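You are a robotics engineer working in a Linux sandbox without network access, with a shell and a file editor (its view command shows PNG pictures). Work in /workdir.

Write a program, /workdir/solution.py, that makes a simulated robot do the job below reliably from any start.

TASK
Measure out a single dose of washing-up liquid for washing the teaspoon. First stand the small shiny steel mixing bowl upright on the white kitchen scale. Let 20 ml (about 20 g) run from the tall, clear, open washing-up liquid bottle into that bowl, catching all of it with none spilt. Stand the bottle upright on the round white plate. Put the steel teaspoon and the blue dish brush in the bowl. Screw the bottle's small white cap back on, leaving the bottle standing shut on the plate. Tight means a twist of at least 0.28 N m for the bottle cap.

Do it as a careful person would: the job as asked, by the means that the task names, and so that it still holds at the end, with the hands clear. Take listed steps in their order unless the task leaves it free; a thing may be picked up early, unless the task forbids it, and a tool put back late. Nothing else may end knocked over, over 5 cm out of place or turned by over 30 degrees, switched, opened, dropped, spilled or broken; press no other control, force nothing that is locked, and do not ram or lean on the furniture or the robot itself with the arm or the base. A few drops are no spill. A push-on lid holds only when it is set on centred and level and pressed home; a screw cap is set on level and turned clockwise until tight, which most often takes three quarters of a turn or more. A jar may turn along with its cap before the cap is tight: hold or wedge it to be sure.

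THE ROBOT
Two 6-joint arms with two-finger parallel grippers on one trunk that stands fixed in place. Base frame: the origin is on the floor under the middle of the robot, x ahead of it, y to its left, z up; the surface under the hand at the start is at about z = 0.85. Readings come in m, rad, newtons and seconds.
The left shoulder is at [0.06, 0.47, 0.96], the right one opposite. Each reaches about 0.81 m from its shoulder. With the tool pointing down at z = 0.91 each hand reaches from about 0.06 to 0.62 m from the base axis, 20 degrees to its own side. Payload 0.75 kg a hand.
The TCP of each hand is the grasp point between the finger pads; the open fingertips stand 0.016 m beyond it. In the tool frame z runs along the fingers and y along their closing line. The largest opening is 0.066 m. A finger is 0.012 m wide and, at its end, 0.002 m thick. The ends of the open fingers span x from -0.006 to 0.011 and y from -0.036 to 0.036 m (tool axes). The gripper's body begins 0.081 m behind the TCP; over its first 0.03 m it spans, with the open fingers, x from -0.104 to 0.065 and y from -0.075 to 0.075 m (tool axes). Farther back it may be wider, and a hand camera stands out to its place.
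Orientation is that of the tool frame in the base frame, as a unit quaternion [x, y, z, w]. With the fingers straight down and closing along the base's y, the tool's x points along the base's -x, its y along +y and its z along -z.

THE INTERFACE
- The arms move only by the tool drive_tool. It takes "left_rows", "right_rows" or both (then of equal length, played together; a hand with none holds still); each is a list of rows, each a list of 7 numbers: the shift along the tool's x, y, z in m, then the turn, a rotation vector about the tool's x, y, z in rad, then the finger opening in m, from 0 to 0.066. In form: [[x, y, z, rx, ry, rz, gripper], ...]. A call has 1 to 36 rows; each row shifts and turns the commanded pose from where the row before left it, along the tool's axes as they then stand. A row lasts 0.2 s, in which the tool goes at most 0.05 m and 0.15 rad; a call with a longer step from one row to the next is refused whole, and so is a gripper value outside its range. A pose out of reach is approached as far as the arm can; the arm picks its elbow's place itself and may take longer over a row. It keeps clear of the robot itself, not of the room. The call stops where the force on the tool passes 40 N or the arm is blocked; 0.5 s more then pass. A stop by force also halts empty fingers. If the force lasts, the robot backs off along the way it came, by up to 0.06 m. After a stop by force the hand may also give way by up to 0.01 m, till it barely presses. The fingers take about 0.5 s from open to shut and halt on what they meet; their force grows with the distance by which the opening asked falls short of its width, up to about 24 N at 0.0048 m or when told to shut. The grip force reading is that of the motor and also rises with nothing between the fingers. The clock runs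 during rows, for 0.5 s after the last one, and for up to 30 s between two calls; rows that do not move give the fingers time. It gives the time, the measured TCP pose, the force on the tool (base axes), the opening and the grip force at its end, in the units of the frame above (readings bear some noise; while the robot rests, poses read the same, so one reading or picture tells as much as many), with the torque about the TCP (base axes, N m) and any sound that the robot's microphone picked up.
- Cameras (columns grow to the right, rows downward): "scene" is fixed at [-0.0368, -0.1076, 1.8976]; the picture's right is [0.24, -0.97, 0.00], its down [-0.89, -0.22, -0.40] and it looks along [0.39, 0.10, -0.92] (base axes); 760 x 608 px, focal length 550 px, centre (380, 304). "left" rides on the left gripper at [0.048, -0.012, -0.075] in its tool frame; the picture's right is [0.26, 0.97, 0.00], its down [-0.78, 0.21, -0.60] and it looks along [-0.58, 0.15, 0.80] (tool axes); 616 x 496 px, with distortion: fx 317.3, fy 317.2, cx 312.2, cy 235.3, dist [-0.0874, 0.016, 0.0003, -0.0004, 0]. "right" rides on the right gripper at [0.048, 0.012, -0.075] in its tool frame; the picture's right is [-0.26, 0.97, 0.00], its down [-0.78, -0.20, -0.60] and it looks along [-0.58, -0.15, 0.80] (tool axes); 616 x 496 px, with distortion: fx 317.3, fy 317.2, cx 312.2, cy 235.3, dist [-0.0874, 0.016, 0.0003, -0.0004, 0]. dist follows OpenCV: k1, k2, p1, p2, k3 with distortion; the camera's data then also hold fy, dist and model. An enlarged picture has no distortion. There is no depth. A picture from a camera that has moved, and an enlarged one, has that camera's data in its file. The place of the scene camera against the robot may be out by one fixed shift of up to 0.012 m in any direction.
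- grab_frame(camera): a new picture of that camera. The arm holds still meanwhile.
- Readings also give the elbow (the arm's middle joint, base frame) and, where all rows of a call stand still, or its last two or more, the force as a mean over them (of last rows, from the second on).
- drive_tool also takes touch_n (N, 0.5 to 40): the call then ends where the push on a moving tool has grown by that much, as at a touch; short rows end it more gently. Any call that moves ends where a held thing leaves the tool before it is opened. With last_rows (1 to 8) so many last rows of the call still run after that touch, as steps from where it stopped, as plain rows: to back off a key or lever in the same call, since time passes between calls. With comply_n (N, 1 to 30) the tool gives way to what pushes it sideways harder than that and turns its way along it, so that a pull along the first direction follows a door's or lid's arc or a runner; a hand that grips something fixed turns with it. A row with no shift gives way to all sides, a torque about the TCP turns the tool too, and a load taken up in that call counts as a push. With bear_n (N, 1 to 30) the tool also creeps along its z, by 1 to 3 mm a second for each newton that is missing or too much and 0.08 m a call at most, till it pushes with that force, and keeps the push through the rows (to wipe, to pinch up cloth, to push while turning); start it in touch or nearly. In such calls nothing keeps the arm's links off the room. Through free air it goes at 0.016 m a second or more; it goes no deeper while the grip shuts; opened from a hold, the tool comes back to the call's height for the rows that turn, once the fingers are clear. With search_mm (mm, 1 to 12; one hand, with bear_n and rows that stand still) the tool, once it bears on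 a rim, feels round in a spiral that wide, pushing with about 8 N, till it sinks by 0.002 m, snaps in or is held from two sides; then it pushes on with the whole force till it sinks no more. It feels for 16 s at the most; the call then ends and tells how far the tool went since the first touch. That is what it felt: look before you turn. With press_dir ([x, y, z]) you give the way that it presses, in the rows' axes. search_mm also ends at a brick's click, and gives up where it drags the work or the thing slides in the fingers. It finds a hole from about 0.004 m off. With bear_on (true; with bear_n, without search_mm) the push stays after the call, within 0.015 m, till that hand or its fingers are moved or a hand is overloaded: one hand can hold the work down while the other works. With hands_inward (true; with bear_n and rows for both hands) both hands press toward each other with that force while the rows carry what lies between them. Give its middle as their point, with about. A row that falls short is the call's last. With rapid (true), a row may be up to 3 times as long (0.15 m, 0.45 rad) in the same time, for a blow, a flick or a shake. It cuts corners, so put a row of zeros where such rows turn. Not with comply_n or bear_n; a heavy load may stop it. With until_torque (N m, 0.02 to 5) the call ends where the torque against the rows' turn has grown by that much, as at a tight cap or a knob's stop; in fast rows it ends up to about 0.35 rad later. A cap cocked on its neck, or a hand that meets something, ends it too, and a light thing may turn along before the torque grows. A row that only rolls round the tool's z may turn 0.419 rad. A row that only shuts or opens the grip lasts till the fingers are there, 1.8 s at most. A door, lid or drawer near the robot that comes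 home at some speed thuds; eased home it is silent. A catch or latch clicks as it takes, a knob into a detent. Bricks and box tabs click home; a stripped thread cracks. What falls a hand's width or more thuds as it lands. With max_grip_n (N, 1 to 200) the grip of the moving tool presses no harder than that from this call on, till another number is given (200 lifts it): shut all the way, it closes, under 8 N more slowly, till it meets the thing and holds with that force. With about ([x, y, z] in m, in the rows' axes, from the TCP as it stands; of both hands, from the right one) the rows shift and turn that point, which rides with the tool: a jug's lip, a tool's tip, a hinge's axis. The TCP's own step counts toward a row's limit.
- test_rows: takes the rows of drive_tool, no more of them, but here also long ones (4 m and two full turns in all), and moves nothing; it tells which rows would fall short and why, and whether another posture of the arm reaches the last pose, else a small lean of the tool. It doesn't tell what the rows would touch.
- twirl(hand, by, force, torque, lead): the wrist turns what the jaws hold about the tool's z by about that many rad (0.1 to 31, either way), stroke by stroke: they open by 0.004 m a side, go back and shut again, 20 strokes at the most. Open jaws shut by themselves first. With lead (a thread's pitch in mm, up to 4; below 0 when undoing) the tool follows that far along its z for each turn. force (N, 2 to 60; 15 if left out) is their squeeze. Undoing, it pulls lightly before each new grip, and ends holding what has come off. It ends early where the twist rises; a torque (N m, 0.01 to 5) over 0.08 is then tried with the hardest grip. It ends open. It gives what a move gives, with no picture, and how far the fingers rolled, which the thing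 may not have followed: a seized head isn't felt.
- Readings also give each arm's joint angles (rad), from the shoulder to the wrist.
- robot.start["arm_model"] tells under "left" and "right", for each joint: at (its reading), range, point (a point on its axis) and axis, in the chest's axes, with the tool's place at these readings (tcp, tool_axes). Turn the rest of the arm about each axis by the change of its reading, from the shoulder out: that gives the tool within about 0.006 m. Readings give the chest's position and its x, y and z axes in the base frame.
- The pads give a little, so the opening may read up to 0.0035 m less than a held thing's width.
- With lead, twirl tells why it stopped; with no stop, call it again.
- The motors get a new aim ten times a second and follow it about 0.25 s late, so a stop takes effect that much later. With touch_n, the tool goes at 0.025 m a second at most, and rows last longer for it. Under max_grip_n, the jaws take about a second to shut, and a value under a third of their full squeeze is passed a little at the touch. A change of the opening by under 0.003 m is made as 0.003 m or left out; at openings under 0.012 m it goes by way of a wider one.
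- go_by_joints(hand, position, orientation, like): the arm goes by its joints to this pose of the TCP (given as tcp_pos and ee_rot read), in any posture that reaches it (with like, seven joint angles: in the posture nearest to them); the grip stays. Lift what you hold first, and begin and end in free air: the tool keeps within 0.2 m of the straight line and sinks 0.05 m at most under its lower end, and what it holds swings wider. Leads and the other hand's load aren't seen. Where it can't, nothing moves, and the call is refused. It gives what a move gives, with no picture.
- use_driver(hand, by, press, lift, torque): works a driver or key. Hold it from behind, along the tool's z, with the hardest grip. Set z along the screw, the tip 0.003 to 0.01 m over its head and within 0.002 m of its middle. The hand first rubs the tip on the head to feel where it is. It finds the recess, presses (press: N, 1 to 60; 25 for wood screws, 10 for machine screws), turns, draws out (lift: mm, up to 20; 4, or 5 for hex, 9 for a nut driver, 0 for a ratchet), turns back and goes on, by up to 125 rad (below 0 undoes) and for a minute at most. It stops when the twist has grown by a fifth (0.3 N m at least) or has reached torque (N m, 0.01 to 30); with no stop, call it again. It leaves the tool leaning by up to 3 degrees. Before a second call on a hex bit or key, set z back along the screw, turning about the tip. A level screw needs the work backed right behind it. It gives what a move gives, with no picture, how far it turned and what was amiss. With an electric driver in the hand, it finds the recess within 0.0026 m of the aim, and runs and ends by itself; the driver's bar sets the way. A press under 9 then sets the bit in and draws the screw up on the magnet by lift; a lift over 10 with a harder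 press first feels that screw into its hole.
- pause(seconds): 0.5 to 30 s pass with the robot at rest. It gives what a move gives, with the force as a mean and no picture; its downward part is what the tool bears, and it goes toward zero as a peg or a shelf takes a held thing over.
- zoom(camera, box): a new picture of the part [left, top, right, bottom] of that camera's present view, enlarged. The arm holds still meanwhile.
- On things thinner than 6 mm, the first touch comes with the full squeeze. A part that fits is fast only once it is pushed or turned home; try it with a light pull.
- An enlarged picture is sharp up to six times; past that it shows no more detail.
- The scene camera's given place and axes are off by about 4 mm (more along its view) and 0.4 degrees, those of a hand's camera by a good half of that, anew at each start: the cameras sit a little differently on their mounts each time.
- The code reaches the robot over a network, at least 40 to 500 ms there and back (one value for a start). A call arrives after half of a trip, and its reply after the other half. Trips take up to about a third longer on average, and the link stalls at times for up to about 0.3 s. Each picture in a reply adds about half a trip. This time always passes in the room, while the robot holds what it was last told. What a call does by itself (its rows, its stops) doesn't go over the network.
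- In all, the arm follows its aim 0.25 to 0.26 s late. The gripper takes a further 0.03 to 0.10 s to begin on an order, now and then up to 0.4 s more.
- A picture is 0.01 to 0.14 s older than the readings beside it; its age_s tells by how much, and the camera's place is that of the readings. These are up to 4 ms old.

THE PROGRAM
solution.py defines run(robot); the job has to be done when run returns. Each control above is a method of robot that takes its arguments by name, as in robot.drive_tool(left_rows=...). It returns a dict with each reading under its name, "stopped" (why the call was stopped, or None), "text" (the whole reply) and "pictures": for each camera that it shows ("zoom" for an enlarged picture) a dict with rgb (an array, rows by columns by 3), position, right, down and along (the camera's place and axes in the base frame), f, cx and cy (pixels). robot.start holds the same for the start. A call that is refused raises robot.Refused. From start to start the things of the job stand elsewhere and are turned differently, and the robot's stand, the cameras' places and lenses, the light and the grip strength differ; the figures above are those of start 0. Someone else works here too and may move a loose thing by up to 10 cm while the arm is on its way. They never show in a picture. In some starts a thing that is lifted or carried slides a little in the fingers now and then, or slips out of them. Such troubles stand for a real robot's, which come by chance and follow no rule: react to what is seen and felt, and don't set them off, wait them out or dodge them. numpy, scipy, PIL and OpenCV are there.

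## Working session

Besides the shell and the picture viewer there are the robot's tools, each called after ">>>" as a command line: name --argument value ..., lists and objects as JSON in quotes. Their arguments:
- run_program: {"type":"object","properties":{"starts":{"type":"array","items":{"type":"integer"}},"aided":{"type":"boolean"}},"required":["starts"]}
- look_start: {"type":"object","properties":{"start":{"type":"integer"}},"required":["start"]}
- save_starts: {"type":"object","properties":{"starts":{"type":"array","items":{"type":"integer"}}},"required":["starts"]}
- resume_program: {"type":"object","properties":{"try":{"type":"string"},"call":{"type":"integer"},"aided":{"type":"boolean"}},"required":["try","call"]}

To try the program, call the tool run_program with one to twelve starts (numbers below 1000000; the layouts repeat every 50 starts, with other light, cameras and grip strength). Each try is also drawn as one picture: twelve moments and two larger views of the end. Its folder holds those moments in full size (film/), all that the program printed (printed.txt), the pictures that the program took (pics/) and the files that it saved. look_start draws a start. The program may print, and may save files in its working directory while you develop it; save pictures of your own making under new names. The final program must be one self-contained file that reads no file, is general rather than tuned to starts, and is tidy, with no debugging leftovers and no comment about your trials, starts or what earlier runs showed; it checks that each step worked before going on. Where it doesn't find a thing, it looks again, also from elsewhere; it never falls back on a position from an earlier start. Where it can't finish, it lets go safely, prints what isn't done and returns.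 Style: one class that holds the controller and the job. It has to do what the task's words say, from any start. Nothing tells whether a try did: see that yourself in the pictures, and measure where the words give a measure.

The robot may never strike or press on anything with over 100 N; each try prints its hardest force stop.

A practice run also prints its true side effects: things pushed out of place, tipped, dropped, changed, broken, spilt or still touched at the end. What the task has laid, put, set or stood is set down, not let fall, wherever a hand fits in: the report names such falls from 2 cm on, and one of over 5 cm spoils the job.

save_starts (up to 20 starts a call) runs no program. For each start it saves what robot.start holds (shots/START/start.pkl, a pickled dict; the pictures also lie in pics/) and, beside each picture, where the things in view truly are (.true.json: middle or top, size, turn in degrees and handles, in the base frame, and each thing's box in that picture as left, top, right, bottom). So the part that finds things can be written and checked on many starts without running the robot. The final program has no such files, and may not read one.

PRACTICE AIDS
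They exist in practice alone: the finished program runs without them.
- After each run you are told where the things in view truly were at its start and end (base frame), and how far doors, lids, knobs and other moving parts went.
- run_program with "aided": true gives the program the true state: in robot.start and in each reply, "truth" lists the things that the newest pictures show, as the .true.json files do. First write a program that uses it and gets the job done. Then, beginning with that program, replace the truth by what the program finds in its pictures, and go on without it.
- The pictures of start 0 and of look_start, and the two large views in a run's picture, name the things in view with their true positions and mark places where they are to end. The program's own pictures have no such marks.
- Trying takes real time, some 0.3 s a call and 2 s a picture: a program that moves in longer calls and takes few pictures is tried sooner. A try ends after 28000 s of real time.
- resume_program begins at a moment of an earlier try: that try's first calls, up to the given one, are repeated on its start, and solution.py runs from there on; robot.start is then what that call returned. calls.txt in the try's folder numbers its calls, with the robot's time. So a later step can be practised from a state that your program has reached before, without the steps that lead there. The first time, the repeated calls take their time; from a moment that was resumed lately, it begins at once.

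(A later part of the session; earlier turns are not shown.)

```bash
cd /workdir && cat src/c_camera.py src/d_edges.py
```

```text
    # ------------------------------------------------------------------ cameras

    def view(self, camera, picture):
        """A picture with its camera's data and the arm's posture."""
        return dict(picture, camera=camera, q=None if camera == "scene" else self.read_joints(camera),
                    position=np.array(picture["position"], float),
                    axes=np.array([picture[name] for name in ("right", "down", "along")], float).T)

    def corrected(self, view, errors=None):
        """The view with its camera where it truly is."""
        errors = self.errors if errors is None else errors
        if view["camera"] == "scene":
            return dict(view, position=view["position"] + errors[3:6], axes=self.turn(errors[:3]) @ view["axes"])
        hand = view["camera"]
        mount = errors[12 + 12 * HANDS.index(hand):][:6]
        point, axes = self.forward(hand, view["q"])
        true_point, true_axes = self.forward(hand, view["q"] + self.zeros(hand, errors))
        return dict(view, position=true_point + true_axes @ (axes.T @ (view["position"] - point) + mount[3:]),
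                    axes=true_axes @ self.turn(mount[:3]) @ axes.T @ view["axes"])

    @staticmethod
    def project(view, points):
        """The pixels at which points show."""
        local = (np.asarray(points) - view["position"]) @ view["axes"]
        x, y = (local[..., k] / np.maximum(local[..., 2], 1e-3) for k in (0, 1))
        if view.get("dist") is not None:
            k1, k2, p1, p2, k3 = view["dist"]
            r = np.minimum(x * x + y * y, 4)
            scale = 1 + r * (k1 + r * (k2 + r * k3))
            x, y = x * scale + 2 * p1 * x * y + p2 * (r + 2 * x * x), y * scale + p1 * (r + 2 * y * y) + 2 * p2 * x * y
        return np.stack([view["cx"] + view["f"] * x, view["cy"] + view.get("fy", view["f"]) * y], -1)

    @staticmethod
    def inside(view, pixels, border=1):
        height, width = view["rgb"].shape[:2]
        return ((pixels > border) & (pixels < [width - 1 - border, height - 1 - border])).all(-1)

    def sample(self, view, points, image=None):
        """The picture's colours at a grid of points, and which of them are in view."""
        pixels = self.project(view, points).astype(np.float32)
        image = view["rgb"] if image is None else image
        return cv2.remap(image, pixels, None, cv2.INTER_LINEAR, borderMode=cv2.BORDER_REPLICATE), self.inside(view, pixels)

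    def grab(self, camera):
        if camera != "scene":
            self.ask("pause", seconds=0.5)
        return self.view(camera, self.ask("grab_frame", camera=camera)["pictures"][camera])

    def enlarge(self, view, point, reach):
        """A new, enlarged picture by the view's camera of all within reach of a point."""
        placed = self.corrected(view)
        size = np.array(view["rgb"].shape[1::-1], float)
        half = reach * view["f"] / max((point - placed["position"]) @ placed["axes"][:, 2], 0.02)
        half = size * np.clip(half / size[1], 1 / 14, 0.49)
        middle = np.clip(self.project(placed, point), half + 1, size - half - 1)
        reply = self.ask("zoom", camera=view["camera"], box=[*(middle - half).tolist(), *(middle + half).tolist()])
        return self.view(view["camera"], reply["pictures"]["zoom"])

    # ------------------------------------------------------------------ calibration by the water marks on the counter

    @staticmethod
    def map_points(rows, columns):
        return np.stack([MAP_CORNER[0] - CELL * rows, MAP_CORNER[1] - CELL * columns, COUNTER + 0.0 * rows], -1)

    def on_counter(self, points, errors=None):
        """Where points of the map, which is drawn with the scene camera as given, truly lie."""
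        errors = self.errors if errors is None else errors
        eye = self.cameras["scene"]["position"] + errors[3:6]
        rays = (points - self.cameras["scene"]["position"]) @ self.turn(errors[:3]).T
        return eye + rays * (COUNTER - eye[2]) / rays[..., 2:]

    def faint_marks(self, view, points):
        """The faint bright marks that the view shows at a grid of points, and where it shows bare counter."""
        image, seen = self.sample(view, points)
        height = view["position"][2] - COUNTER
        seen &= ((points - view["position"]) ** 2).sum(-1) < 0.0035 * height * view["f"]
        grey = image.mean(-1, dtype=np.float32)
        level = np.log(grey + 8)
        marks = cv2.GaussianBlur(level, (0, 0), 1.2) - cv2.GaussianBlur(level, (0, 0), 4)
        other = ~seen | (marks < -0.06) | (marks > 0.16) | (grey < 35)
        bare = cv2.dilate(other.astype(np.uint8), cv2.getStructuringElement(cv2.MORPH_ELLIPSE, (19, 19))) == 0
        return marks * bare, bare

    def draw_map(self):
        """Map the marks on the counter from enlarged pictures of the scene camera."""
        points = self.map_points(*np.indices(MAP_SHAPE))
        self.marks, known = np.zeros(MAP_SHAPE, np.float32), np.zeros(MAP_SHAPE, bool)
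        whole = self.grab("scene")
        tiles = [self.enlarge(whole, np.array([0.5, y, COUNTER]), 0.235) for y in (-0.48, 0.48, -0.16, 0.16)]
        for view in tiles + [whole]:
            marks, bare = self.faint_marks(view, points)
            self.marks[bare & ~known] = marks[bare & ~known]
            known |= bare

    def match_marks(self, view, reach, most):
        """For the clearest marks in a view: their cells, and how well they fit the map at each shift within reach."""
        half = 11
        marks, bare = self.faint_marks(view, self.on_counter(self.map_points(*np.indices(MAP_SHAPE))))
        strength = cv2.GaussianBlur(np.maximum(marks, 0) ** 2, (0, 0), 4)
        peaks = (strength == cv2.dilate(strength, np.ones((17, 17)))) & (strength > 0.006 ** 2)
        cells = np.argwhere(peaks & (cv2.blur(bare.astype(np.float32), (2 * half + 1,) * 2) > 0.8))
        cells = cells[np.argsort(-strength[tuple(cells.T)])[:most]]
        padded, patches, span = np.pad(self.marks, reach + half), np.pad(marks, half), 2 * (reach + half) + 1
        grain = np.random.default_rng(0).normal(0, 0.002, (span, span)).astype(np.float32)
        fits = [cv2.matchTemplate(padded[i:i + span, j:j + span] + grain, patches[i:i + 2 * half + 1, j:j + 2 * half + 1],
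                                  cv2.TM_CCOEFF_NORMED) for i, j in cells]
        return cells, np.array(fits)

    def nudged(self, view, change):
        return dict(view, position=view["position"] + change[3:], axes=self.turn(change[:3]) @ view["axes"])

    def rough_fit(self, view, spread, reach):
        """The turn and shift of a hand's camera that lays most of the marks in its view on marks of the map."""
        cells, fits = self.match_marks(view, reach, 45)
        if len(cells) < 5:
            return None
        widened = np.array([cv2.dilate(fit, np.ones((7, 7))) for fit in fits])
        peaks = np.argwhere((fits == widened) & (fits > 0.55))
        peaks = peaks[np.argsort(-fits[tuple(peaks.T)])[:4 * len(cells)]]
        if len(peaks) < 4:
            return None
        rays = self.map_points(*cells.T) - view["position"]
        motions = [np.cross(axis, rays) for axis in np.eye(3)] + [axis + 0 * rays for axis in np.eye(3)]
        slopes = np.stack([(m - rays * m[:, 2:] / rays[:, 2:])[:, :2] for m in motions], -1) * spread / CELL
        triples = peaks[np.random.default_rng(0).integers(len(peaks), size=(30000, 3))]
        a, b = slopes[triples[..., 0]].reshape(-1, 6, 6) / 1.5, (reach - triples[..., 1:]).reshape(-1, 6, 1) / 1.5
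        guesses = np.linalg.solve(a.transpose(0, 2, 1) @ a + np.eye(6), a.transpose(0, 2, 1) @ b)[..., 0]
        shifts = np.rint(reach - np.einsum("nij,kj->kni", slopes, guesses)).astype(int)
        within = ((shifts >= 0) & (shifts <= 2 * reach)).all(-1)
        shifts = shifts.clip(0, 2 * reach)
        agreement = (widened[np.arange(len(cells)), shifts[..., 0], shifts[..., 1]] - 0.45).clip(0) * within
        return guesses[np.argmax(agreement.sum(1) - 0.02 * (guesses ** 2).sum(1))] * spread

    def register(self, view):
        """Pixels of a hand's picture and the points of the map that they show, or None."""
        placed = self.corrected(view)
        known = sum(sighting[0]["camera"] == view["camera"] for sighting in self.sightings) >= 3
        spread = np.repeat([0.015, 0.004] if known else [0.05, 0.012], 3)
        change = self.rough_fit(placed, spread, 25 if known else 70)
        if change is None:
            return None
        for reach in (9, 4):
            pixels, cells = [], []
            for cell, fit in zip(*self.match_marks(self.nudged(placed, change), reach, 70)):
                i, j = np.unravel_index(fit.argmax(), fit.shape)
                if fit[i, j] > 0.6 and 0 < min(i, j) and max(i, j) < 2 * reach:
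                    fine = [0.5 * (a - c) / (a - 2 * b + c) for a, b, c in (fit[i - 1:i + 2, j], fit[i, j - 1:j + 2])]
                    pixels.append(self.project(self.nudged(placed, change), self.on_counter(self.map_points(*cell))))
                    cells.append(cell + np.add([i, j], fine) - reach)
            if len(cells) < 7:
                return None
            pixels, points = np.array(pixels), self.map_points(*np.transpose(cells))

            def misses(change):
                return self.project(self.nudged(placed, change), self.on_counter(points)) - pixels

            change = least_squares(lambda c: np.r_[2 * misses(c).ravel(), 0.3 * c / spread], change, loss="cauchy",
                                   x_scale=spread).x
        good = np.linalg.norm(misses(change), axis=1) < 1.2
        return (pixels[good], points[good]) if good.sum() >= max(7, 0.7 * len(good)) else None

    def note_fingertips(self, view):
        """Add up how well the open fingertips' outlines fit a hand's picture at each shift."""
        hand, level = view["camera"], np.log(view["rgb"].mean(-1, dtype=np.float32) + 30)
        shifts = np.mgrid[-22:22.1:0.5, -22:22.1:0.5].reshape(2, -1).T
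        mirror, fits = np.array([SIDE[hand], 1]), []
        for outline in TIP_OUTLINES:
            sides = np.diff(outline, axis=0)
            points = (outline[:-1] + np.linspace(0.08, 0.92, 14)[:, None, None] * sides).reshape(-1, 2)
            outward = np.tile(0.8 * sides[:, ::-1] * [1, -1] / np.linalg.norm(sides, axis=1)[:, None], (14, 1))
            centre = np.array([view["cx"], 0])
            out, within = (cv2.remap(level, ((points + step - centre) * mirror + centre + shifts[:, None]).astype(np.float32),
                                     None, cv2.INTER_LINEAR) for step in (outward, -outward))
            fits.append(np.minimum(out - within, 0.8).mean(1))
        total = fits + self.tips.get(hand, {"total": np.zeros(1)})["total"]
        self.tips[hand] = {"total": total, "shifts": shifts[total.argmax(1)], "view": dict(view, rgb=None)}

    def tip_misses(self, hand, errors):
        """How far the fingertips show from where they would with these errors, in pixels."""
        view, middles = self.tips[hand]["view"], TIP_MIDDLES * [1, SIDE[hand], 1]
        point, axes = self.forward(hand, view["q"])
        true_point, true_axes = self.forward(hand, view["q"] + self.zeros(hand, errors))
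        shown = self.project(view, point + middles @ axes.T) + self.tips[hand]["shifts"]
        return (self.project(self.corrected(view, errors), true_point + middles @ true_axes.T) - shown).ravel()

    def mark_misses(self, sighting, errors):
        view, pixels, points = sighting
        return (self.project(self.corrected(view, errors), self.on_counter(points, errors)) - pixels).ravel()

    def learn_from(self, view):
        """Refine the cameras' places and the joints' zeros with a hand's picture. Tells whether it was of use."""
        match = self.register(view)
        if match is None:
            return False
        sightings = self.sightings + [(dict(view, rgb=None), *match)]

        def misses(errors):
            pixels = [self.mark_misses(sighting, errors) for sighting in sightings]
            pixels += [self.tip_misses(hand, errors) for hand in self.tips]
            return np.r_[1.5 * np.concatenate(pixels), errors / SPREAD]

        errors = least_squares(misses, self.errors, x_scale=SPREAD, loss="soft_l1", f_scale=2, max_nfev=12).x
        if np.abs(self.mark_misses(sightings[-1], errors)).mean() > 0.9 or np.abs(errors / SPREAD).max() > 4.5:
            return False
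        self.sightings, self.errors = sightings, errors
        return True

    def foreseen(self, hand, q):
        """The view, without its picture, that a hand's camera has at the true joint angles q."""
        view = self.cameras[hand]
        (point, axes), (to_point, to_axes) = self.forward(hand, view["q"]), self.forward(hand, q - self.zeros(hand))
        return dict(view, q=q - self.zeros(hand), axes=to_axes @ axes.T @ view["axes"],
                    position=to_point + to_axes @ axes.T @ (view["position"] - point))

    def telling(self, sighting):
        """What a sighting tells about the errors, as an information matrix in units of their spread."""
        here = self.mark_misses(sighting, self.errors)
        slopes = np.array([self.mark_misses(sighting, self.errors + 0.01 * step) - here for step in np.diag(SPREAD)]) / 0.01
        return slopes @ slopes.T / (0.1 + 0.01 * len(here))

    def stations(self, hand):
        """Postures in free air from which a hand's camera has many marks in view, with what each would tell."""
        strength = cv2.GaussianBlur(np.maximum(self.marks, 0) ** 2, (0, 0), 4)
        peaks = (strength == cv2.dilate(strength, np.ones((17, 17)))) & (strength > 0.009 ** 2)
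        rough = cv2.dilate((np.abs(self.marks) > 0.008).astype(np.float32), np.ones((3, 3)))
        marks = self.map_points(*np.nonzero(peaks & (cv2.blur(rough, (45, 45)) < 0.4)))
        chance, found = np.random.default_rng(0), []
        for x, y, z, azimuth, pitch, roll in chance.uniform([0.28, 0.15, 1.06, -1.8, 0.7, -2.2], [0.56, 0.55, 1.24, 0.4, 1.7, 2.2], (500, 6)):
            axes = self.tool(azimuth * SIDE[hand], pitch, roll)
            for q in self.postures(hand, np.array([x, y * SIDE[hand], z]), axes, 0.15):
                view = self.foreseen(hand, q)
                pixels, rays = self.project(view, marks), marks - view["position"]
                far = np.linalg.norm(rays, axis=1)
                between_fingers = np.abs(pixels[:, 0] - view["cx"]) < 30 + 0.25 * pixels[:, 1]
                seen = self.inside(view, pixels, 15) & (between_fingers | (pixels[:, 1] < 135))
                seen &= (far < 0.52) & (rays[:, 0] > -0.2 * far)
                if q[4] > 0.3 and abs(q[3]) < 1.4 and seen.sum() >= 10 and self.clearance(hand, [q]) > 0.04:
                    found.append((seen.sum(), q, (view, pixels[seen], marks[seen])))
        found.sort(key=lambda station: -station[0])
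        return [(q, self.telling(sighting)) for _, q, sighting in found[:60]]

    def calibrate(self, hand):
        """Look at the counter from the most telling postures until four pictures have fitted the map."""
        self.note_fingertips(self.grab(hand))
        stations, used = self.stations(hand), 0
        for _ in range(min(10, len(stations))):
            known = sum(map(self.telling, self.sightings), np.eye(len(SPREAD)))
            gains = [np.linalg.slogdet(known + tells)[1] - 0.7 * np.abs(q - self.joints(hand)).max() for q, tells in stations]
            self.travel(hand, stations.pop(int(np.argmax(gains)))[0])
            view = self.grab(hand)
            self.note_fingertips(view)
            used += self.learn_from(view)
            if used == 4:
                break
        if used < 2:
            raise RuntimeError(f"the {hand} camera's place can't be found")

    # ------------------------------------------------------------------ matching shapes to pictures

    @staticmethod
    def refine(corners, step):
        """Points along a line through the corners, at most a step apart."""
        corners = np.asarray(corners, float)
        counts = (np.linalg.norm(np.diff(corners, axis=0), axis=1) / step).astype(int) + 1
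        return np.vstack([np.linspace(a, b, n, endpoint=False) for a, b, n in zip(corners, corners[1:], counts)] + [corners[-1]])

    def shape(self, name):
        """A thing's sharp edges as points and tangents, and its body as a grid of points with the normals between them."""
        if name not in self.shapes:
            around = np.linspace(0, 2 * np.pi, 91)
            lines = [np.c_[x + r * np.cos(around), y + r * np.sin(around), z + 0 * around] for x, y, z, r in RINGS.get(name, [])]
            lines += [np.multiply(outline, [1, side, 1]) for outline in OUTLINES.get(name, []) for side in (-1, 1)]
            lines = [self.refine(line, 0.001) for line in lines] or [np.zeros((1, 3))]
            points = np.vstack([(line[1:] + line[:-1]) / 2 for line in lines])
            tangents = np.vstack([np.diff(line, axis=0) for line in lines])
            z, a, b = self.refine(BODIES.get(name, np.zeros((1, 3))), 0.003).T[..., None]
            grid = np.stack([a * np.cos(around), b * np.sin(around), z + 0 * around], -1)
            normals = np.cross(grid[:-1, 1:] - grid[1:, :-1], grid[1:, 1:] - grid[:-1, :-1])
            normals = normals / np.linalg.norm(normals, axis=2, keepdims=True)
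            self.shapes[name] = points, tangents, grid, np.concatenate([normals, normals[:, :1]], 1)
        return self.shapes[name]

    def edges(self, name, eye):
        """Points on the edges that a thing shows to an eye, and the edges' directions there, all in the thing's frame."""
        points, tangents, grid, normals = self.shape(name)
        facing = np.einsum("ijk,ijk->ij", normals, eye - grid[:-1])
        for di, dj in ((1, 0), (0, 1)):
            i, j = np.nonzero(facing[di:, dj:] * facing[:len(facing) - di, :facing.shape[1] - dj] < 0)
            share = (facing[i, j] / (facing[i, j] - facing[i + di, j + dj]))[:, None]
            rim = grid[i + di, j + dj]
            points = np.vstack([points, rim])
            tangents = np.vstack([tangents, np.cross((1 - share) * normals[i, j] + share * normals[i + di, j + dj], eye - rim)])
        return points, tangents / np.linalg.norm(tangents, axis=1, keepdims=True)

    def hiding(self, view, things):
        """Balls that hide the counter from a view: the arms, and the things named."""
        balls = [np.c_[self.spot(self.found[name], np.array(BALLS[name])[:, :3]), np.array(BALLS[name])[:, 3]] for name in things]
        for hand in HANDS:
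            body = self.body(hand, self.joints(hand))[len(self.load[hand]):]
            balls += [self.refine(body[side:6:2], 0.004) * [1, 1, 1, 1.15] for side in (0, 1)]
            if hand != view["camera"]:
                balls += [body[6:12], self.refine([*body[12:], [*SHOULDER[hand], 0.05]], 0.03)]
        return np.vstack(balls)

    def edge_view(self, view, name, point, grain, things=()):
        """The true view, shrunk to pixels of about grain at a point, with each pixel's edge and whether it isn't hidden.

        An edge is the unit vector at twice its angle, times its clearness."""
        view = self.corrected(view)
        shrink = min(np.linalg.norm(point - view["position"]) / (view["f"] * grain), 1)
        small = cv2.resize(view["rgb"].astype(np.float32), None, fx=shrink, fy=shrink, interpolation=cv2.INTER_AREA)
        view = dict(view, rgb=small, f=view["f"] * shrink, fy=view.get("fy", view["f"]) * shrink,
                    cx=(view["cx"] + 0.5) * shrink - 0.5, cy=(view["cy"] + 0.5) * shrink - 0.5)
        level = cv2.GaussianBlur(np.log(small + 20), (0, 0), 0.6)
        if name == "brush":
            level = 0.3 * (level[..., 2] - level[..., 0] - 0.25).clip(0)
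        x, y = (np.atleast_3d(cv2.Scharr(level, -1, *order)) / 32 for order in ((1, 0), (0, 1)))
        cosine, sine, power = (cv2.GaussianBlur(part.mean(-1), (0, 0), 0.7) for part in (x * x - y * y, 2 * x * y, x * x + y * y))
        usual = 0.6 * power + cv2.GaussianBlur(power, (0, 0), 3) + 0.006 ** 2
        open_to_view = np.ones(power.shape, np.float32)
        balls = self.hiding(view, things)
        depths = (balls[:, :3] - view["position"]) @ view["axes"][:, 2]
        for pixel, radius, depth in zip(self.project(view, balls[:, :3]), balls[:, 3], depths):
            if depth > 1.5 * radius and np.abs(pixel).max() < 5000:
                cv2.circle(open_to_view, pixel.round().astype(int).tolist(), round(view["f"] * radius / depth), 0, -1)
        return dict(view, edges=np.dstack([cosine / usual, sine / usual, np.ones_like(usual)]) * open_to_view[..., None])

    def fits(self, name, view, place, shifts):
        """How well a thing's edges lie on those of an edge view, at each of the shifts (x, y) from a place.

        The edges that run in a thing's main direction count for less, or any straight line would fit."""
        turn = self.about_z(place[3])
        points, tangents = self.edges(name, (view["position"] - place[:3]) @ turn)
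        points = place[:3] + points @ turn.T
        pixels = self.project(view, points)
        kept = np.unique(np.rint(pixels / 3) @ [1, 1e4], return_index=True)[1]
        kept = kept[self.inside(view, pixels[kept], -0.3 * len(view["rgb"]))]
        if len(kept) < 12:
            return np.zeros(len(shifts))
        points, pixels = points[kept], pixels[kept]
        along, forth, aside = (self.project(view, points + 1e-3 * way) - pixels for way in (tangents[kept] @ turn.T, *np.eye(3)[:2]))
        places = np.c_[np.ones(len(shifts)), 1e3 * shifts].astype(np.float32) @ np.float32([pixels, forth, aside]).reshape(3, -1)
        found = cv2.remap(view["edges"], places.reshape(len(shifts), -1, 2), None, cv2.INTER_LINEAR)
        angle = 2 * np.arctan2(along[:, 0], -along[:, 1])
        ways = np.c_[np.cos(angle), np.sin(angle)]
        weights = np.zeros((len(kept), 3, 2), np.float32)
        weights[:, :2, 0] = ways - ALPHA * ways.mean(0)
        weights[:, 2, 1] = (weights[:, :2, 0] * ways).sum(1)
        agreeing, seen = (found.reshape(len(shifts), -1) @ weights.reshape(-1, 2)).T
        return agreeing / (0.85 * seen + 0.15 * weights[:, 2, 1].sum() + 4)

    def match(self, name, view, near, reach, swing, step, expected=None):
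        """The fit and the place of the best match on a grid of places within reach of one and turned by up to swing.

        Where the view leaves it open, the place keeps to the one expected."""
        ticks = np.arange(-np.ceil(reach / step), np.ceil(reach / step) + 1) * step
        shifts = np.stack(np.meshgrid(ticks, ticks), -1).reshape(-1, 2)
        swing, lever = min(swing, PERIODS[name] / 2), FRAMES[name][2]
        best = (-np.inf, near)
        for turn in np.linspace(-swing, swing, 2 * round(swing * lever / step) + 1):
            fits = self.fits(name, view, near + [0, 0, 0, turn], shifts)
            if expected is not None:
                off = near + [0, 0, 0, turn] - expected
                fits -= 0.06 * np.log1p((((off[:2] + shifts) ** 2).sum(1) + (0.05 * off[3]) ** 2) / 0.006 ** 2)
            if fits.max() > best[0]:
                best = fits.max(), near + [*shifts[fits.argmax()], 0, turn]
        return best
```

```bash
cd /workdir && cat src/d_finding.py src/e_handling.py
```

```text
    # ------------------------------------------------------------------ finding the things

    def floor(self, name, point):
        """The height on which a thing stands at a point."""
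        for thing, under, reach, height in (("bowl", "scale", 0.08, PAN_HEIGHT), ("bottle", "plate", 0.06, PLATE_FLOOR)):
            if name == thing and under in self.found and self.apart(point, self.found[under]) < reach:
                return COUNTER + height
        return COUNTER

    def spot(self, place, offset):
        """A point given in the frame of a thing at a place (x, y, z, turn)."""
        return place[:3] + np.asarray(offset) @ self.about_z(place[3]).T

    def note(self, name, place):
        balls = np.array(BALLS[name])
        x, y, z = self.spot(place, balls[:, :3]).T
        self.found[name], self.obstacles[name] = place, np.c_[x, y, balls[:, 3], z + balls[:, 3]]
        if name == "bottle" and self.cap_on:
            self.note("cap", place + [0, 0, BOTTLE_HEIGHT - CAP_DEPTH, 0])
        return place

    def find(self, name):
        """Look for a thing with the scene camera."""
        whole = self.grab("scene")
        rough = self.search(name, whole)
        middle, reach, _ = FRAMES[name]
        place = self.locate(name, self.enlarge(whole, rough[:3] + middle * UP, reach), rough)
        if place is None:
            raise RuntimeError(f"the {name} isn't to be seen")
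        return self.note(name, place)

    def find_again(self, name, camera):
        """Make sure with a camera that a thing is where it was, and look for it anew if it isn't."""
        view = self.grab(camera)
        if camera == "scene":
            view = self.enlarge(view, self.found[name][:3] + FRAMES[name][0] * UP, FRAMES[name][1])
        place = self.locate(name, view, self.found[name])
        return self.find(name) if place is None else self.note(name, place)

    def read_display(self, view):
        """The number on the scale's display in an enlarged picture, or None."""
        rows, columns = np.mgrid[-130:130, -220:220] * 0.0002
        points = self.spot(self.found["scale"], DISPLAY + np.stack([-rows, -columns, 0 * rows], -1))
        grey = self.sample(self.corrected(view), points)[0].mean(-1)
        _, labels, boxes, _ = cv2.connectedComponentsWithStats((grey < 0.42 * np.median(grey)).astype(np.uint8))
        number = ""
        for label in np.argsort(boxes[:, 0]):
            x, y, width, height, _ = boxes[label]
            if 50 < height < 85 and 30 < width < 65 and abs(y + height / 2 - 130) < 60:
                ink = cv2.resize(np.float32(labels[y:y + height, x:x + width] == label), (5, 8), interpolation=cv2.INTER_AREA)
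                misfits = np.sqrt(((DIGITS - ink.ravel()) ** 2).mean(1))
                number += str(misfits.argmin()) if misfits.min() < 0.2 else "?"
        return int(number[:-1]) if number[:-1].isdigit() else None

    def weigh(self, view):
        """What the scale shows once it has come to rest, read with the camera of a view."""
        last = None
        for _ in range(12):
            weight = self.read_display(self.enlarge(view, self.spot(self.found["scale"], DISPLAY), 0.04))
            if weight is not None and weight == last:
                return weight
            last = weight
            self.ask("pause", seconds=0.6)
        raise RuntimeError("the scale can't be read")

    # ------------------------------------------------------------------ taking and putting

    def tip_depth(self, axes, opening):
        """How far the lowest corner of the fingertips lies under the TCP."""
        corners = np.array([[x, side * (opening / 2 + 0.002), 0.016] for x in (-0.006, 0.011) for side in (-1, 1)])
        return -(corners @ axes[2]).min()

    def reach_for(self, hand, name, grips, opening, suits=None):
        """Bring the open hand before a thing and make sure of its place from there. Gives the grip's poses."""
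        self.grip[hand] = opening
        for _ in range(4):
            planned = self.found[name]
            q, poses = self.choose(hand, grips(planned), (name, "counter"), suits)
            self.travel(hand, q)
            seen = self.find_again(name, hand)
            turned = self.wrap(seen[3] - planned[3], PERIODS[name])
            if self.apart(seen, planned) < 0.008 and abs(turned) < 0.12:
                turn = self.about_z(turned)
                return [(seen[:3] + turn @ (point - planned[:3]), turn @ axes) for point, axes in poses]
        raise RuntimeError(f"the {name} doesn't stay where it is seen")

    def check_grip(self, hand, name, least, most):
        if not least < self.gap(hand) < most:
            raise RuntimeError(f"the {name} isn't held")

    def lift(self, hand, name, height, least, most):
        """Shut the fingers on a thing and raise it."""
        point, axes = self.pose(hand)
        self.fingers(hand, 0)
        self.check_grip(hand, name, least, most)
        place, balls = self.found[name], np.array(BALLS[name])
        self.held[hand] = name, axes.T @ (place[:3] - point), axes.T @ self.about_z(place[3])
        self.load[hand] = np.c_[(self.spot(place, balls[:, :3]) - point) @ axes, balls[:, 3]]
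        del self.obstacles[name]
        self.move(hand, (point + height * UP, axes), step=0.012, free=False)
        self.check_grip(hand, name, least, most)

    def holding_at(self, hand, point, yaw):
        """The tool's pose that has the held thing standing at a point, turned by yaw."""
        _, offset, turn = self.held[hand]
        axes = self.about_z(yaw) @ turn.T
        return point - axes @ offset, axes

    def let_go(self, hand, opening):
        """Open the fingers, and note where that leaves the held thing."""
        name, offset, turn = self.held.pop(hand)
        point, axes = self.pose(hand)
        self.load[hand] = np.zeros((0, 4))
        self.fingers(hand, opening)
        point = point + axes @ offset
        self.note(name, np.r_[point[:2], self.floor(name, point), self.bearing(axes @ turn[:, 0])])

    def withdraw(self, hand, *shifts):
        """Take the open hand away by the first of the shifts that is free."""
        point, axes = self.pose(hand)
        options = [(0.2 * k, [(point + shift, axes)]) for k, shift in enumerate(shifts)]
        self.move(hand, *self.choose(hand, options, [*self.found, "counter"], from_here=True)[1], step=0.012, free=False)
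```

```bash
cd /workdir && cat src/f_job.py
```

```text
    # ------------------------------------------------------------------ the steps of the job

    def survey(self):
        """Find the things and calibrate the cameras and the arms."""
        for name in ("scale", "plate", "bottle", "bowl"):
            self.find(name)
        self.obstacles["rest"] = [(*self.spot(self.found["scale"], [x, y, 0])[:2], radius, COUNTER + height)
                                  for x, y, radius, height in TAKEN]
        for hand in HANDS:
            self.park(hand)
        self.draw_map()
        for hand in HANDS:
            self.calibrate(hand)
            self.park(hand)
        for name in BALLS:
            self.find(name)

    def stand_bowl(self):
        """Take the bowl by its rim and stand it on the scale."""
        def grips(bowl):
            toward = self.bearing(SHOULDER["left"] - bowl[:3])
            for swing, roll in itertools.product(np.arange(-60, 61, 15) * DEG, (-90 * DEG, 90 * DEG)):
                axes = self.tool(toward + swing + np.pi, 78 * DEG, roll)
                point = bowl[:3] + 0.099 * self.heading(toward + swing) + 0.09 * UP
                yield 0.3 * abs(swing), [(point - 0.06 * axes[:, 2], axes), (point, axes)]

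        def settings():
            for aside, yaw in itertools.product((0, 0.008, 0.016, 0.022), np.arange(-60, 61, 15) * DEG):
                point, axes = self.holding_at("left", self.spot(self.found["scale"], [0, aside, PAN_HEIGHT]), self.found["bowl"][3] + yaw)
                yield 25 * aside + 0.2 * abs(yaw), [(point + 0.04 * UP, axes), (point, axes)]

        if self.find("bowl")[2] == COUNTER:
            self.move("left", *self.reach_for("left", "bowl", grips, 0.05), step=0.012, within=0.002)
            self.lift("left", "bowl", 0.06, 0.003, 0.016)
            over, (point, axes) = self.choose("left", settings(), ["scale"], from_here=True)[1]
            self.move("left", over, step=0.015)
            self.check_grip("left", "bowl", 0.003, 0.016)
            self.lower("left", point, axes, 0.012, 0.001)
            self.let_go("left", 0.045)
            self.withdraw("left", -0.06 * axes[:, 2])
            self.park("left")
        if self.apart(self.find("bowl"), self.found["scale"]) > 0.032:
            raise RuntimeError("the bowl isn't on the scale")

    def work_place(self):
        """The nearest place for the plate at which the left hand reaches the bottle and the right one its neck."""
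        plate, scale = self.found["plate"][:3], self.found["scale"]
        places = plate + np.array([[x, y, 0] for x in np.arange(-0.2, 0.051, 0.005) for y in np.arange(-0.1, 0.3, 0.005)])
        left, right = (np.linalg.norm((places - SHOULDER[hand])[:, :2], axis=1) for hand in HANDS)
        faults = (left - 0.785).clip(0) + (right - 0.4).clip(0) + (scale[0] + FRONT_EDGE + 0.05 - places[:, 0]).clip(0)
        for name in set(self.found) & set(self.obstacles) - {"plate"}:
            if self.apart(self.found[name], plate) > 0.06:
                posts = np.array(self.obstacles[name])
                room = (np.linalg.norm(places[:, None, :2] - posts[:, :2], axis=2) - posts[:, 2]).min(1)
                faults += 2 * (PLATE_RADIUS + 0.01 - room).clip(0)
        return places[np.argmin(np.linalg.norm(places - plate, axis=1) + 10 * faults)]

    def cap_grips(self, cap, pitches=(90,)):
        toward = self.bearing(cap[:3] - SHOULDER["right"])
        for pitch, swing in itertools.product(pitches, np.array([0, -20, 20, -45, 45, -90, 90]) * DEG):
            axes = self.tool(toward + swing, pitch * DEG)
            point = cap[:3] + (0.003 + self.tip_depth(axes, 0.033)) * UP
            point -= (point[2] - cap[2] - 0.014) * np.tan((90 - pitch) * DEG) * self.heading(toward + swing)
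            yield 0.02 * (90 - pitch) + 0.2 * abs(swing), [(point + 0.055 * UP, axes), (point, axes)]

    def lay_cap_ready(self):
        """Move the cap to where the right hand can take it from above once the bottle stands on the plate."""
        plate, scale = self.find("plate")[:3], self.found["scale"]

        def handy(point):
            swing = self.wrap(self.bearing(point - SHOULDER["right"]) - self.bearing(plate - SHOULDER["right"]))
            return 0.3 < self.apart(point, SHOULDER["right"]) < 0.54 and swing < -0.33 and self.apart(point, plate) > 0.145

        def settings():
            cap = self.found["cap"]
            for x, y in itertools.product(np.arange(FRONT_EDGE + 0.06, FREE_DEPTH, 0.02), np.arange(-0.85, -0.25, 0.02)):
                target = self.spot(scale, [x, y, 0])
                if handy(target) and all(self.apart(target, post) > post[2] + 0.08 for post in self.obstacles["rest"]):
                    swing = self.bearing(target - SHOULDER["right"]) - self.bearing(cap[:3] - SHOULDER["right"])
                    point, axes = self.holding_at("right", target, cap[3] + swing)
                    yield 5 * self.apart(target, cap), [(point + 0.05 * UP, axes), (point, axes)]

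        if handy(self.find("cap")[:3]):
            return
        grips = self.reach_for("right", "cap", lambda cap: self.cap_grips(cap, (90, 80, 70, 60, 50)), OPEN)
        self.move("right", *grips, step=0.012, within=0.0015)
        self.lift("right", "cap", 0.05, 0.026, 0.036)
        over, (point, axes) = self.choose("right", settings(), ["counter"], from_here=True)[1]
        self.move("right", over)
        self.check_grip("right", "cap", 0.026, 0.036)
        self.lower("right", point, axes, 0.01, 0.003)
        self.let_go("right", OPEN)
        self.withdraw("right", 0.055 * UP)
        self.find_again("cap", "right")
        self.park("right")

    @staticmethod
    def wrist_up(q):
        """Whether the wrist is bent the way that leaves its roll free for pouring."""
        return q[4] < 0

    def body_grips(self, bottle):
        for azimuth, height in itertools.product(bottle[3] + np.array([0, np.pi]), (0.15, 0.165)):
            axes = self.tool(azimuth, 0)
            point = bottle[:3] + height * UP + 0.004 * axes[:, 2]
            yield 20 * (height - 0.15), [(point - 0.095 * axes[:, 2], axes), (point, axes), (point + 0.06 * UP, axes)]

    def turn_bottle(self, yaw):
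        """Turn the standing bottle toward having its length along yaw. Its neck is oval and falls in line with the fingers."""
        def grips(bottle):
            neck, angle = bottle[:3] + (BOTTLE_HEIGHT - 0.009) * UP, self.wrap(yaw - bottle[3], np.pi)
            for end, askew, short, pitch in itertools.product((0, np.pi), *np.radians([(0, 20, 40, 55), (0, 10, 25, 45), (0, 10, 20, 30)])):
                first, last = (self.tool(bottle[3] + end + np.sign(angle) * turn, pitch) for turn in (askew, abs(angle) - short))
                if askew <= abs(angle) - short > 0.2:
                    yield (0.6 * askew + 3 * short + pitch,
                           [(neck - 0.07 * first[:, 2], first), (neck, first), (neck, last), (neck - 0.07 * last[:, 2], last)])

        ready, first, last, clear = self.reach_for("right", "bottle", grips, OPEN, self.wrist_up)
        self.move("right", ready, first, step=0.012, within=0.003)
        self.fingers("right", 0)
        self.check_grip("right", "bottle", 0.007, 0.032)
        self.move("right", last, step=0.006, free=False)
        self.fingers("right", OPEN)
        self.note("bottle", np.r_[self.found["bottle"][:3], self.bearing(last[1][:, 2])])
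        self.move("right", clear, step=0.012, free=False)
        self.park("right")
        self.find("bottle")

    def take_bottle(self):
        """Take the bottle across its narrow side, having turned it first if that can't be reached."""
        for _ in range(3):
            bottle = self.find("bottle")
            try:
                ready, grip, _ = self.reach_for("right", "bottle", self.body_grips, OPEN, self.wrist_up)
            except RuntimeError:
                self.turn_bottle(self.bearing(self.found["bottle"][:3] - SHOULDER["right"]))
                continue
            self.move("right", ready, grip, step=0.012, within=0.002)
            return self.lift("right", "bottle", 0.06, 0.032, 0.047)
        raise RuntimeError("the bottle can't be taken")

    def watch_scale(self):
        """Point the left hand's camera at the display."""
        def stations():
            for side in (38, 25, 50, 10):
                toward = self.found["scale"][3] - side * DEG
                point = self.spot(self.found["scale"], DISPLAY) - 0.164 * self.heading(toward) + 0.16 * UP
                yield 0.01 * abs(side - 38), [(point, self.tool(toward, 80 * DEG))]

        self.grip["left"] = OPEN
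        self.travel("left", self.choose("left", stations())[0])
        return self.grab("left")

    def dose(self):
        """Tip the bottle over the bowl in short dips, each a little further, until the scale shows the dose."""
        def pourings(bowl):
            length = BOTTLE_HEIGHT + self.held["right"][1][0] * -1
            for azimuth in np.arange(-10, 61, 5) * DEG:
                point = bowl[:3] - (length + 0.025) * self.heading(azimuth + np.pi / 2) + 0.185 * UP
                poses = [(point + 0.01 * UP, self.tool(azimuth, 0))] + [(point, self.tool(azimuth, 0, -tilt * DEG)) for tilt in (70, 118)]
                yield abs(azimuth - 15 * DEG), poses

        if "right" not in self.held:
            self.take_bottle()
        q, (upright, tipped, _) = self.choose("right", pourings(self.find_again("bowl", "scene")))
        view = self.watch_scale()
        if self.empty_weight is None:
            self.empty_weight = self.weigh(view)
        self.travel("right", q)
        self.move("right", tipped, within=0.003)
        tilt, poured, level = 80 * DEG, self.weigh(view) - self.empty_weight, self.joints("right")[5] + 70 * DEG
        while poured < DOSE and tilt < 117 * DEG:
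            self.check_grip("right", "bottle", 0.032, 0.047)
            dip, rest = (np.r_[self.joints("right")[:5], level - angle] for angle in (tilt, tilt - 7 * DEG))
            self.follow("right", self.sweep(self.joints("right"), dip, 0.09) + [dip] * 2 + [rest] * 4, free=False)
            gained = self.weigh(view) - self.empty_weight - poured
            poured += gained
            wanted = np.clip((DOSE - poured) / 2.2, 1, 3.5)
            tilt += DEG * (0.65 * (wanted ** 0.67 - max(gained, 0) ** 0.67) + 0.04 * gained)
            self.dosed(tilt, gained, poured)
        self.move("right", tipped, free=False)
        self.ask("pause", seconds=1.5)
        self.move("right", upright, free=False)
        poured = self.weigh(view) - self.empty_weight
        self.park("left")
        if poured < DOSE - 1:
            raise RuntimeError(f"only {poured} g ran from the bottle")

    def stand_bottle(self):
        """Stand the bottle in the middle of the plate, its length toward the left arm as far as that goes."""
        def settings(plate):
            wanted = self.bearing(plate[:3] - SHOULDER["left"])
            for yaw in np.arange(-180, 180, 5) * DEG:
                point, axes = self.holding_at("right", plate[:3] + PLATE_FLOOR * UP, yaw)
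                yield 2 * abs(self.wrap(yaw - wanted, np.pi)), [(point + 0.06 * UP, axes), (point, axes)]

        if self.find("bottle")[2] == COUNTER if "right" not in self.held else False:
            self.take_bottle()
        if "right" in self.held:
            for _ in range(4):
                planned = self.found["plate"]
                q, (_, (point, axes)) = self.choose("right", settings(planned), ["plate", "counter"])
                self.travel("right", q)
                if self.apart(self.find_again("plate", "scene"), planned) < 0.008:
                    break
            self.check_grip("right", "bottle", 0.032, 0.047)
            self.lower("right", point, axes, 0.012, 0.016)
            self.let_go("right", OPEN)
            self.withdraw("right", -0.085 * axes[:, 2], 0.17 * UP)
            self.park("right")
        if self.apart(self.find("bottle"), self.find("plate")) > 0.025:
            raise RuntimeError("the bottle isn't on the plate")

    def layings(self, bowl):
        """Ways to lay what the left hand holds in the bowl; the deeper it lies, the better."""
        _, offset, turn = self.held["left"]
        balls, count = self.gripper("left"), len(self.load["left"])
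        draws = np.random.default_rng(0).uniform([-np.pi, -0.3, -1, -0.08, -0.03], [np.pi, 0.8, 1, 0.04, 0.03], (40000, 5))
        axes = Rotation.from_euler("ZYX", draws[:, :3]).as_matrix() @ turn.T
        points = Rotation.from_euler("z", draws[:, :1]).apply(np.c_[draws[:, 3:], 0 * draws[:, 0]]) - axes @ offset
        middles = points[:, None] + balls[:, :3] @ axes.transpose(0, 2, 1)
        across, wall = np.linalg.norm(middles[..., :2], axis=2), np.linspace(0, BOWL_RADIUS, 200)
        needs = []
        for k, radius in enumerate(balls[:, 3] + np.where(np.arange(len(balls)) < count + 2, 0.003, 0.009)):
            far = np.linspace(0, 0.2, 200)[:, None]
            rests = np.interp(wall, *BOWL_INSIDE) + np.sqrt((radius ** 2 - (far - wall) ** 2).clip(0))
            needs.append(np.interp(across[:, k], far[:, 0], (rests * (np.abs(far - wall) < radius)).max(1)) - middles[:, k, 2])
        points[:, 2] += np.max(needs, axis=0)
        costs = 60 * (2 * np.max(needs, axis=0) - np.max(needs[:count], axis=0) + middles[:, :count, 2].mean(1))
        points += bowl[:3]
        good = (across[:, count - 1] < 0.09) & ((across[:, :count] < BOWL_RADIUS) | (middles[:, :count, 0] > 0.02)).all(1)
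        good &= np.linalg.norm(points + 0.05 * UP - HAND * axes[:, :, 2] - SHOULDER["left"], axis=1) < 0.615
        for k in np.nonzero(good)[0]:
            back = 0.05 * UP - 0.03 * self.heading(self.bearing(bowl[:3] - SHOULDER["left"]))
            yield costs[k], [(points[k] + back + 0.03 * UP, axes[k]), (points[k] + 0.015 * UP, axes[k]), (points[k], axes[k])]

    def put_in_bowl(self, name, along, above, slant, opening, least, most):
        """Take the spoon or the brush by its handle and lay it in the bowl."""
        def grips(thing):
            for end, lean, cant in itertools.product((0, np.pi), np.arange(-30, 31, 10) * DEG, np.arange(-24, 25, 6) * DEG):
                axes = self.tool(thing[3] + end, np.pi / 2 - lean) @ self.turn([cant, 0, 0])
                tips = self.spot(thing, [along, 0, 0.008])
                point = self.at_height(tips - 0.008 * axes[:, 2] - 0.002 * axes[:, 0], COUNTER + above + self.tip_depth(axes, opening))
                yield 2 * abs(lean * np.cos(end) - slant) + 3 * abs(cant) + 2 * (slant * np.cos(end) < 0), [(point + 0.055 * UP, axes), (point, axes)]

        self.find(name)
        ready, (point, axes) = self.reach_for("left", name, grips, OPEN)
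        self.grip["left"] = opening
        self.move("left", ready, (point + 0.014 * UP, axes), step=0.012)
        self.lower("left", point, axes, 0.012, 0.012 if above == 0 else 0.001)
        self.lift("left", name, 0.06, least, most)
        for _ in range(4):
            planned = self.found["bowl"]
            q, poses = self.choose("left", self.layings(planned), ["bowl", "scale", "spoon"])
            self.travel("left", q)
            if self.apart(self.find_again("bowl", "left"), planned) < 0.006:
                break
        self.check_grip("left", name, least, most)
        self.move("left", *poses, step=0.01, within=0.003)
        balls = self.body("left", self.joints("left"))[:len(self.load["left"])]
        self.let_go("left", self.gap("left") + 0.016)
        del self.obstacles[name]
        self.move("left", *poses[1::-1], step=0.012, free=False)
        self.obstacles[name] = [(x, y, radius + 0.03, z + radius + 0.01) for x, y, z, radius in balls]
        self.park("left")

    def slide_plate(self, target):
        """Push the plate, with the bottle on it, to a place with the two fingertips of the right hand."""
        def pushes(plate):
            toward = self.bearing(target - plate[:3])
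            for pitch, roll in itertools.product((90, 82, 75, 68, 60, 52), (0, np.pi)):
                axes = self.tool(toward, pitch * DEG, roll)
                behind = (0.006 + self.tip_depth(axes, OPEN)) * UP - (0.102 + 0.01 * np.cos(pitch * DEG)) * self.heading(toward)
                start = plate[:3] + behind - 0.015 * self.heading(toward)
                yield 0.02 * (90 - pitch), [(start + 0.05 * UP, axes), (start, axes), (plate[:3] + behind, axes)]

        *approach, (point, axes) = self.reach_for("right", "plate", pushes, OPEN)
        way = target - self.found["plate"][:3]
        if self.plate_home is None:
            self.plate_home = self.found["plate"][:3]
        self.move("right", *approach, step=0.012, within=0.003)
        self.move("right", (point + way, axes), step=0.005, free=False)
        for name in ("plate", "bottle") if self.found["bottle"][2] > COUNTER else ("plate",):
            self.note(name, self.found[name] + [*way, 0])
        back = -0.02 * self.heading(self.bearing(way))
        self.move("right", (point + way + back, axes), (point + way + back + 0.05 * UP, axes), step=0.012)
        self.park("right")

    def drag_plate(self, target):
        """Draw the empty plate to a place with the two fingertips of the right hand in its well."""
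        def grips(plate):
            toward = self.bearing(target - plate[:3])
            for roll in (0, np.pi):
                point = plate[:3] + 0.04 * self.heading(toward) + (PLATE_FLOOR + 0.016) * UP
                yield 0, [(point + 0.06 * UP, self.tool(toward, np.pi / 2, roll)), (point + 0.002 * UP, self.tool(toward, np.pi / 2, roll))]

        _, (point, axes) = self.reach_for("right", "plate", grips, OPEN)
        way = target - self.found["plate"][:3]
        if self.plate_home is None:
            self.plate_home = self.found["plate"][:3]
        self.lower("right", point, axes, 0.012, 0.01)
        way += 0.012 * self.heading(self.bearing(way))
        self.move("right", (point - 0.008 * UP, axes), (point - 0.008 * UP + way, axes), step=0.005, free=False)
        self.note("plate", np.r_[target, 0])
        self.move("right", (point + 0.06 * UP + way, axes), step=0.012, free=False)
        self.park("right")

    def bring_plate_near(self):
        """Slide the plate to where both hands reach a bottle on it, if it stands too far off."""
        for _ in range(3):
            if self.apart(self.find("plate"), self.work_place()) < 0.016:
                break
            (self.slide_plate if self.found["bottle"][2] > COUNTER else self.drag_plate)(self.work_place())

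    def face_bottle(self):
        """Have the bottle's length point to the left arm."""
        for _ in range(2):
            bottle = self.find("bottle")
            wanted = self.bearing(bottle[:3] - SHOULDER["left"])
            if abs(self.wrap(bottle[3] - wanted, np.pi)) < 24 * DEG:
                break
            self.turn_bottle(wanted)

    def steady_bottle(self):
        """Hold the standing bottle with the left hand."""
        def grips(bottle):
            toward = self.bearing(bottle[:3] - SHOULDER["left"])
            askew = self.wrap(bottle[3] - toward, np.pi)
            for share, short in itertools.product((1, 0.75, 0.5, 0.25), (0, 0.005, 0.01, 0.015)):
                axes = self.tool(toward + share * askew, 0)
                point = bottle[:3] + 0.125 * UP - short * axes[:, 2]
                yield 3 * (1 - share) * abs(askew) + 30 * short, [(point - 0.085 * axes[:, 2], axes), (point, axes)]

        self.move("left", *self.reach_for("left", "bottle", grips, OPEN, lambda q: abs(q[3]) < 1.7), step=0.008)
        self.fingers("left", 0)
        self.check_grip("left", "bottle", 0.032, 0.047)

    def set_cap_on(self):
        """Fetch the cap and let it down over the neck."""
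        self.move("right", *self.reach_for("right", "cap", self.cap_grips, OPEN), step=0.012, within=0.001)
        self.lift("right", "cap", 0.05, 0.026, 0.036)
        mouth = self.found["bottle"][:3] + BOTTLE_HEIGHT * UP
        axes = self.tool(self.bearing(mouth - SHOULDER["right"]), np.pi / 2, -2.85)
        beside = mouth + 0.018 * UP - axes @ (self.held["right"][1] + [0.03, 0, 0])
        self.travel("right", self.choose("right", [(0, [(beside, axes)])], ["bottle"])[0])
        mouth, offset = self.find_mouth(mouth), self.find_held_cap()
        point = mouth - axes @ offset
        self.move("right", (point + 0.014 * UP, axes), step=0.01)
        self.move("right", (point + 0.005 * UP, axes), step=0.005, within=0.001)
        self.lower("right", point - CAP_DEPTH * UP, axes, CAP_DEPTH + 0.005, 0.012)
        if self.pose("right")[0][2] > point[2] - CAP_DEPTH + 0.006:
            self.roll("right", 0, 1, bear_n=8, search_mm=6)
        if self.pose("right")[0][2] > point[2] - CAP_DEPTH + 0.006:
            self.move("right", (point + 0.014 * UP, axes), step=0.006, free=False)
            raise RuntimeError("the cap doesn't go over the neck")
        self.cap_on = True

    def tighten_cap(self):
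        """Turn the cap clockwise until the twist is well past tight or the fingers slip on it."""
        twists, step = [], 0.2
        while self.joints("right")[5] < 2.7:
            self.roll("right", step, 0.1)
            twists.append(self.reading["right_ft_torque"][2])
            twist = np.array(twists) - np.median(twists[:9])
            self.twisted(twist)
            if twist[-1] > 0.08:
                step = 0.07
            if twist[-1] > TIGHT + 0.29 or (twist.max() > 0.15 and twist.argmax() < len(twist) - 4):
                break
        self.cap_tight = twist.max() > TIGHT + 0.02

    def shut_bottle(self):
        self.bring_plate_near()
        self.face_bottle()
        self.steady_bottle()
        self.set_cap_on()
        self.tighten_cap()
        self.held.pop("right")
        self.load["right"] = np.zeros((0, 4))
        self.fingers("right", OPEN)
        self.note("bottle", self.found["bottle"])
        axes = self.pose("right")[1]
        self.withdraw("right", 0.045 * UP, 0.02 * UP + 0.05 * axes[:, 0], 0.02 * UP - 0.05 * axes[:, 0])
        self.park("right")
        self.fingers("left", OPEN)
        self.withdraw("left", -0.085 * self.pose("left")[1][:, 2])
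        self.park("left")
        self.find("bottle")

    def return_plate(self):
        for _ in range(3):
            if self.plate_home is None or self.apart(self.find("plate"), self.plate_home) < 0.025:
                return
            self.slide_plate(self.plate_home)
        raise RuntimeError("the plate isn't back in its place")
```

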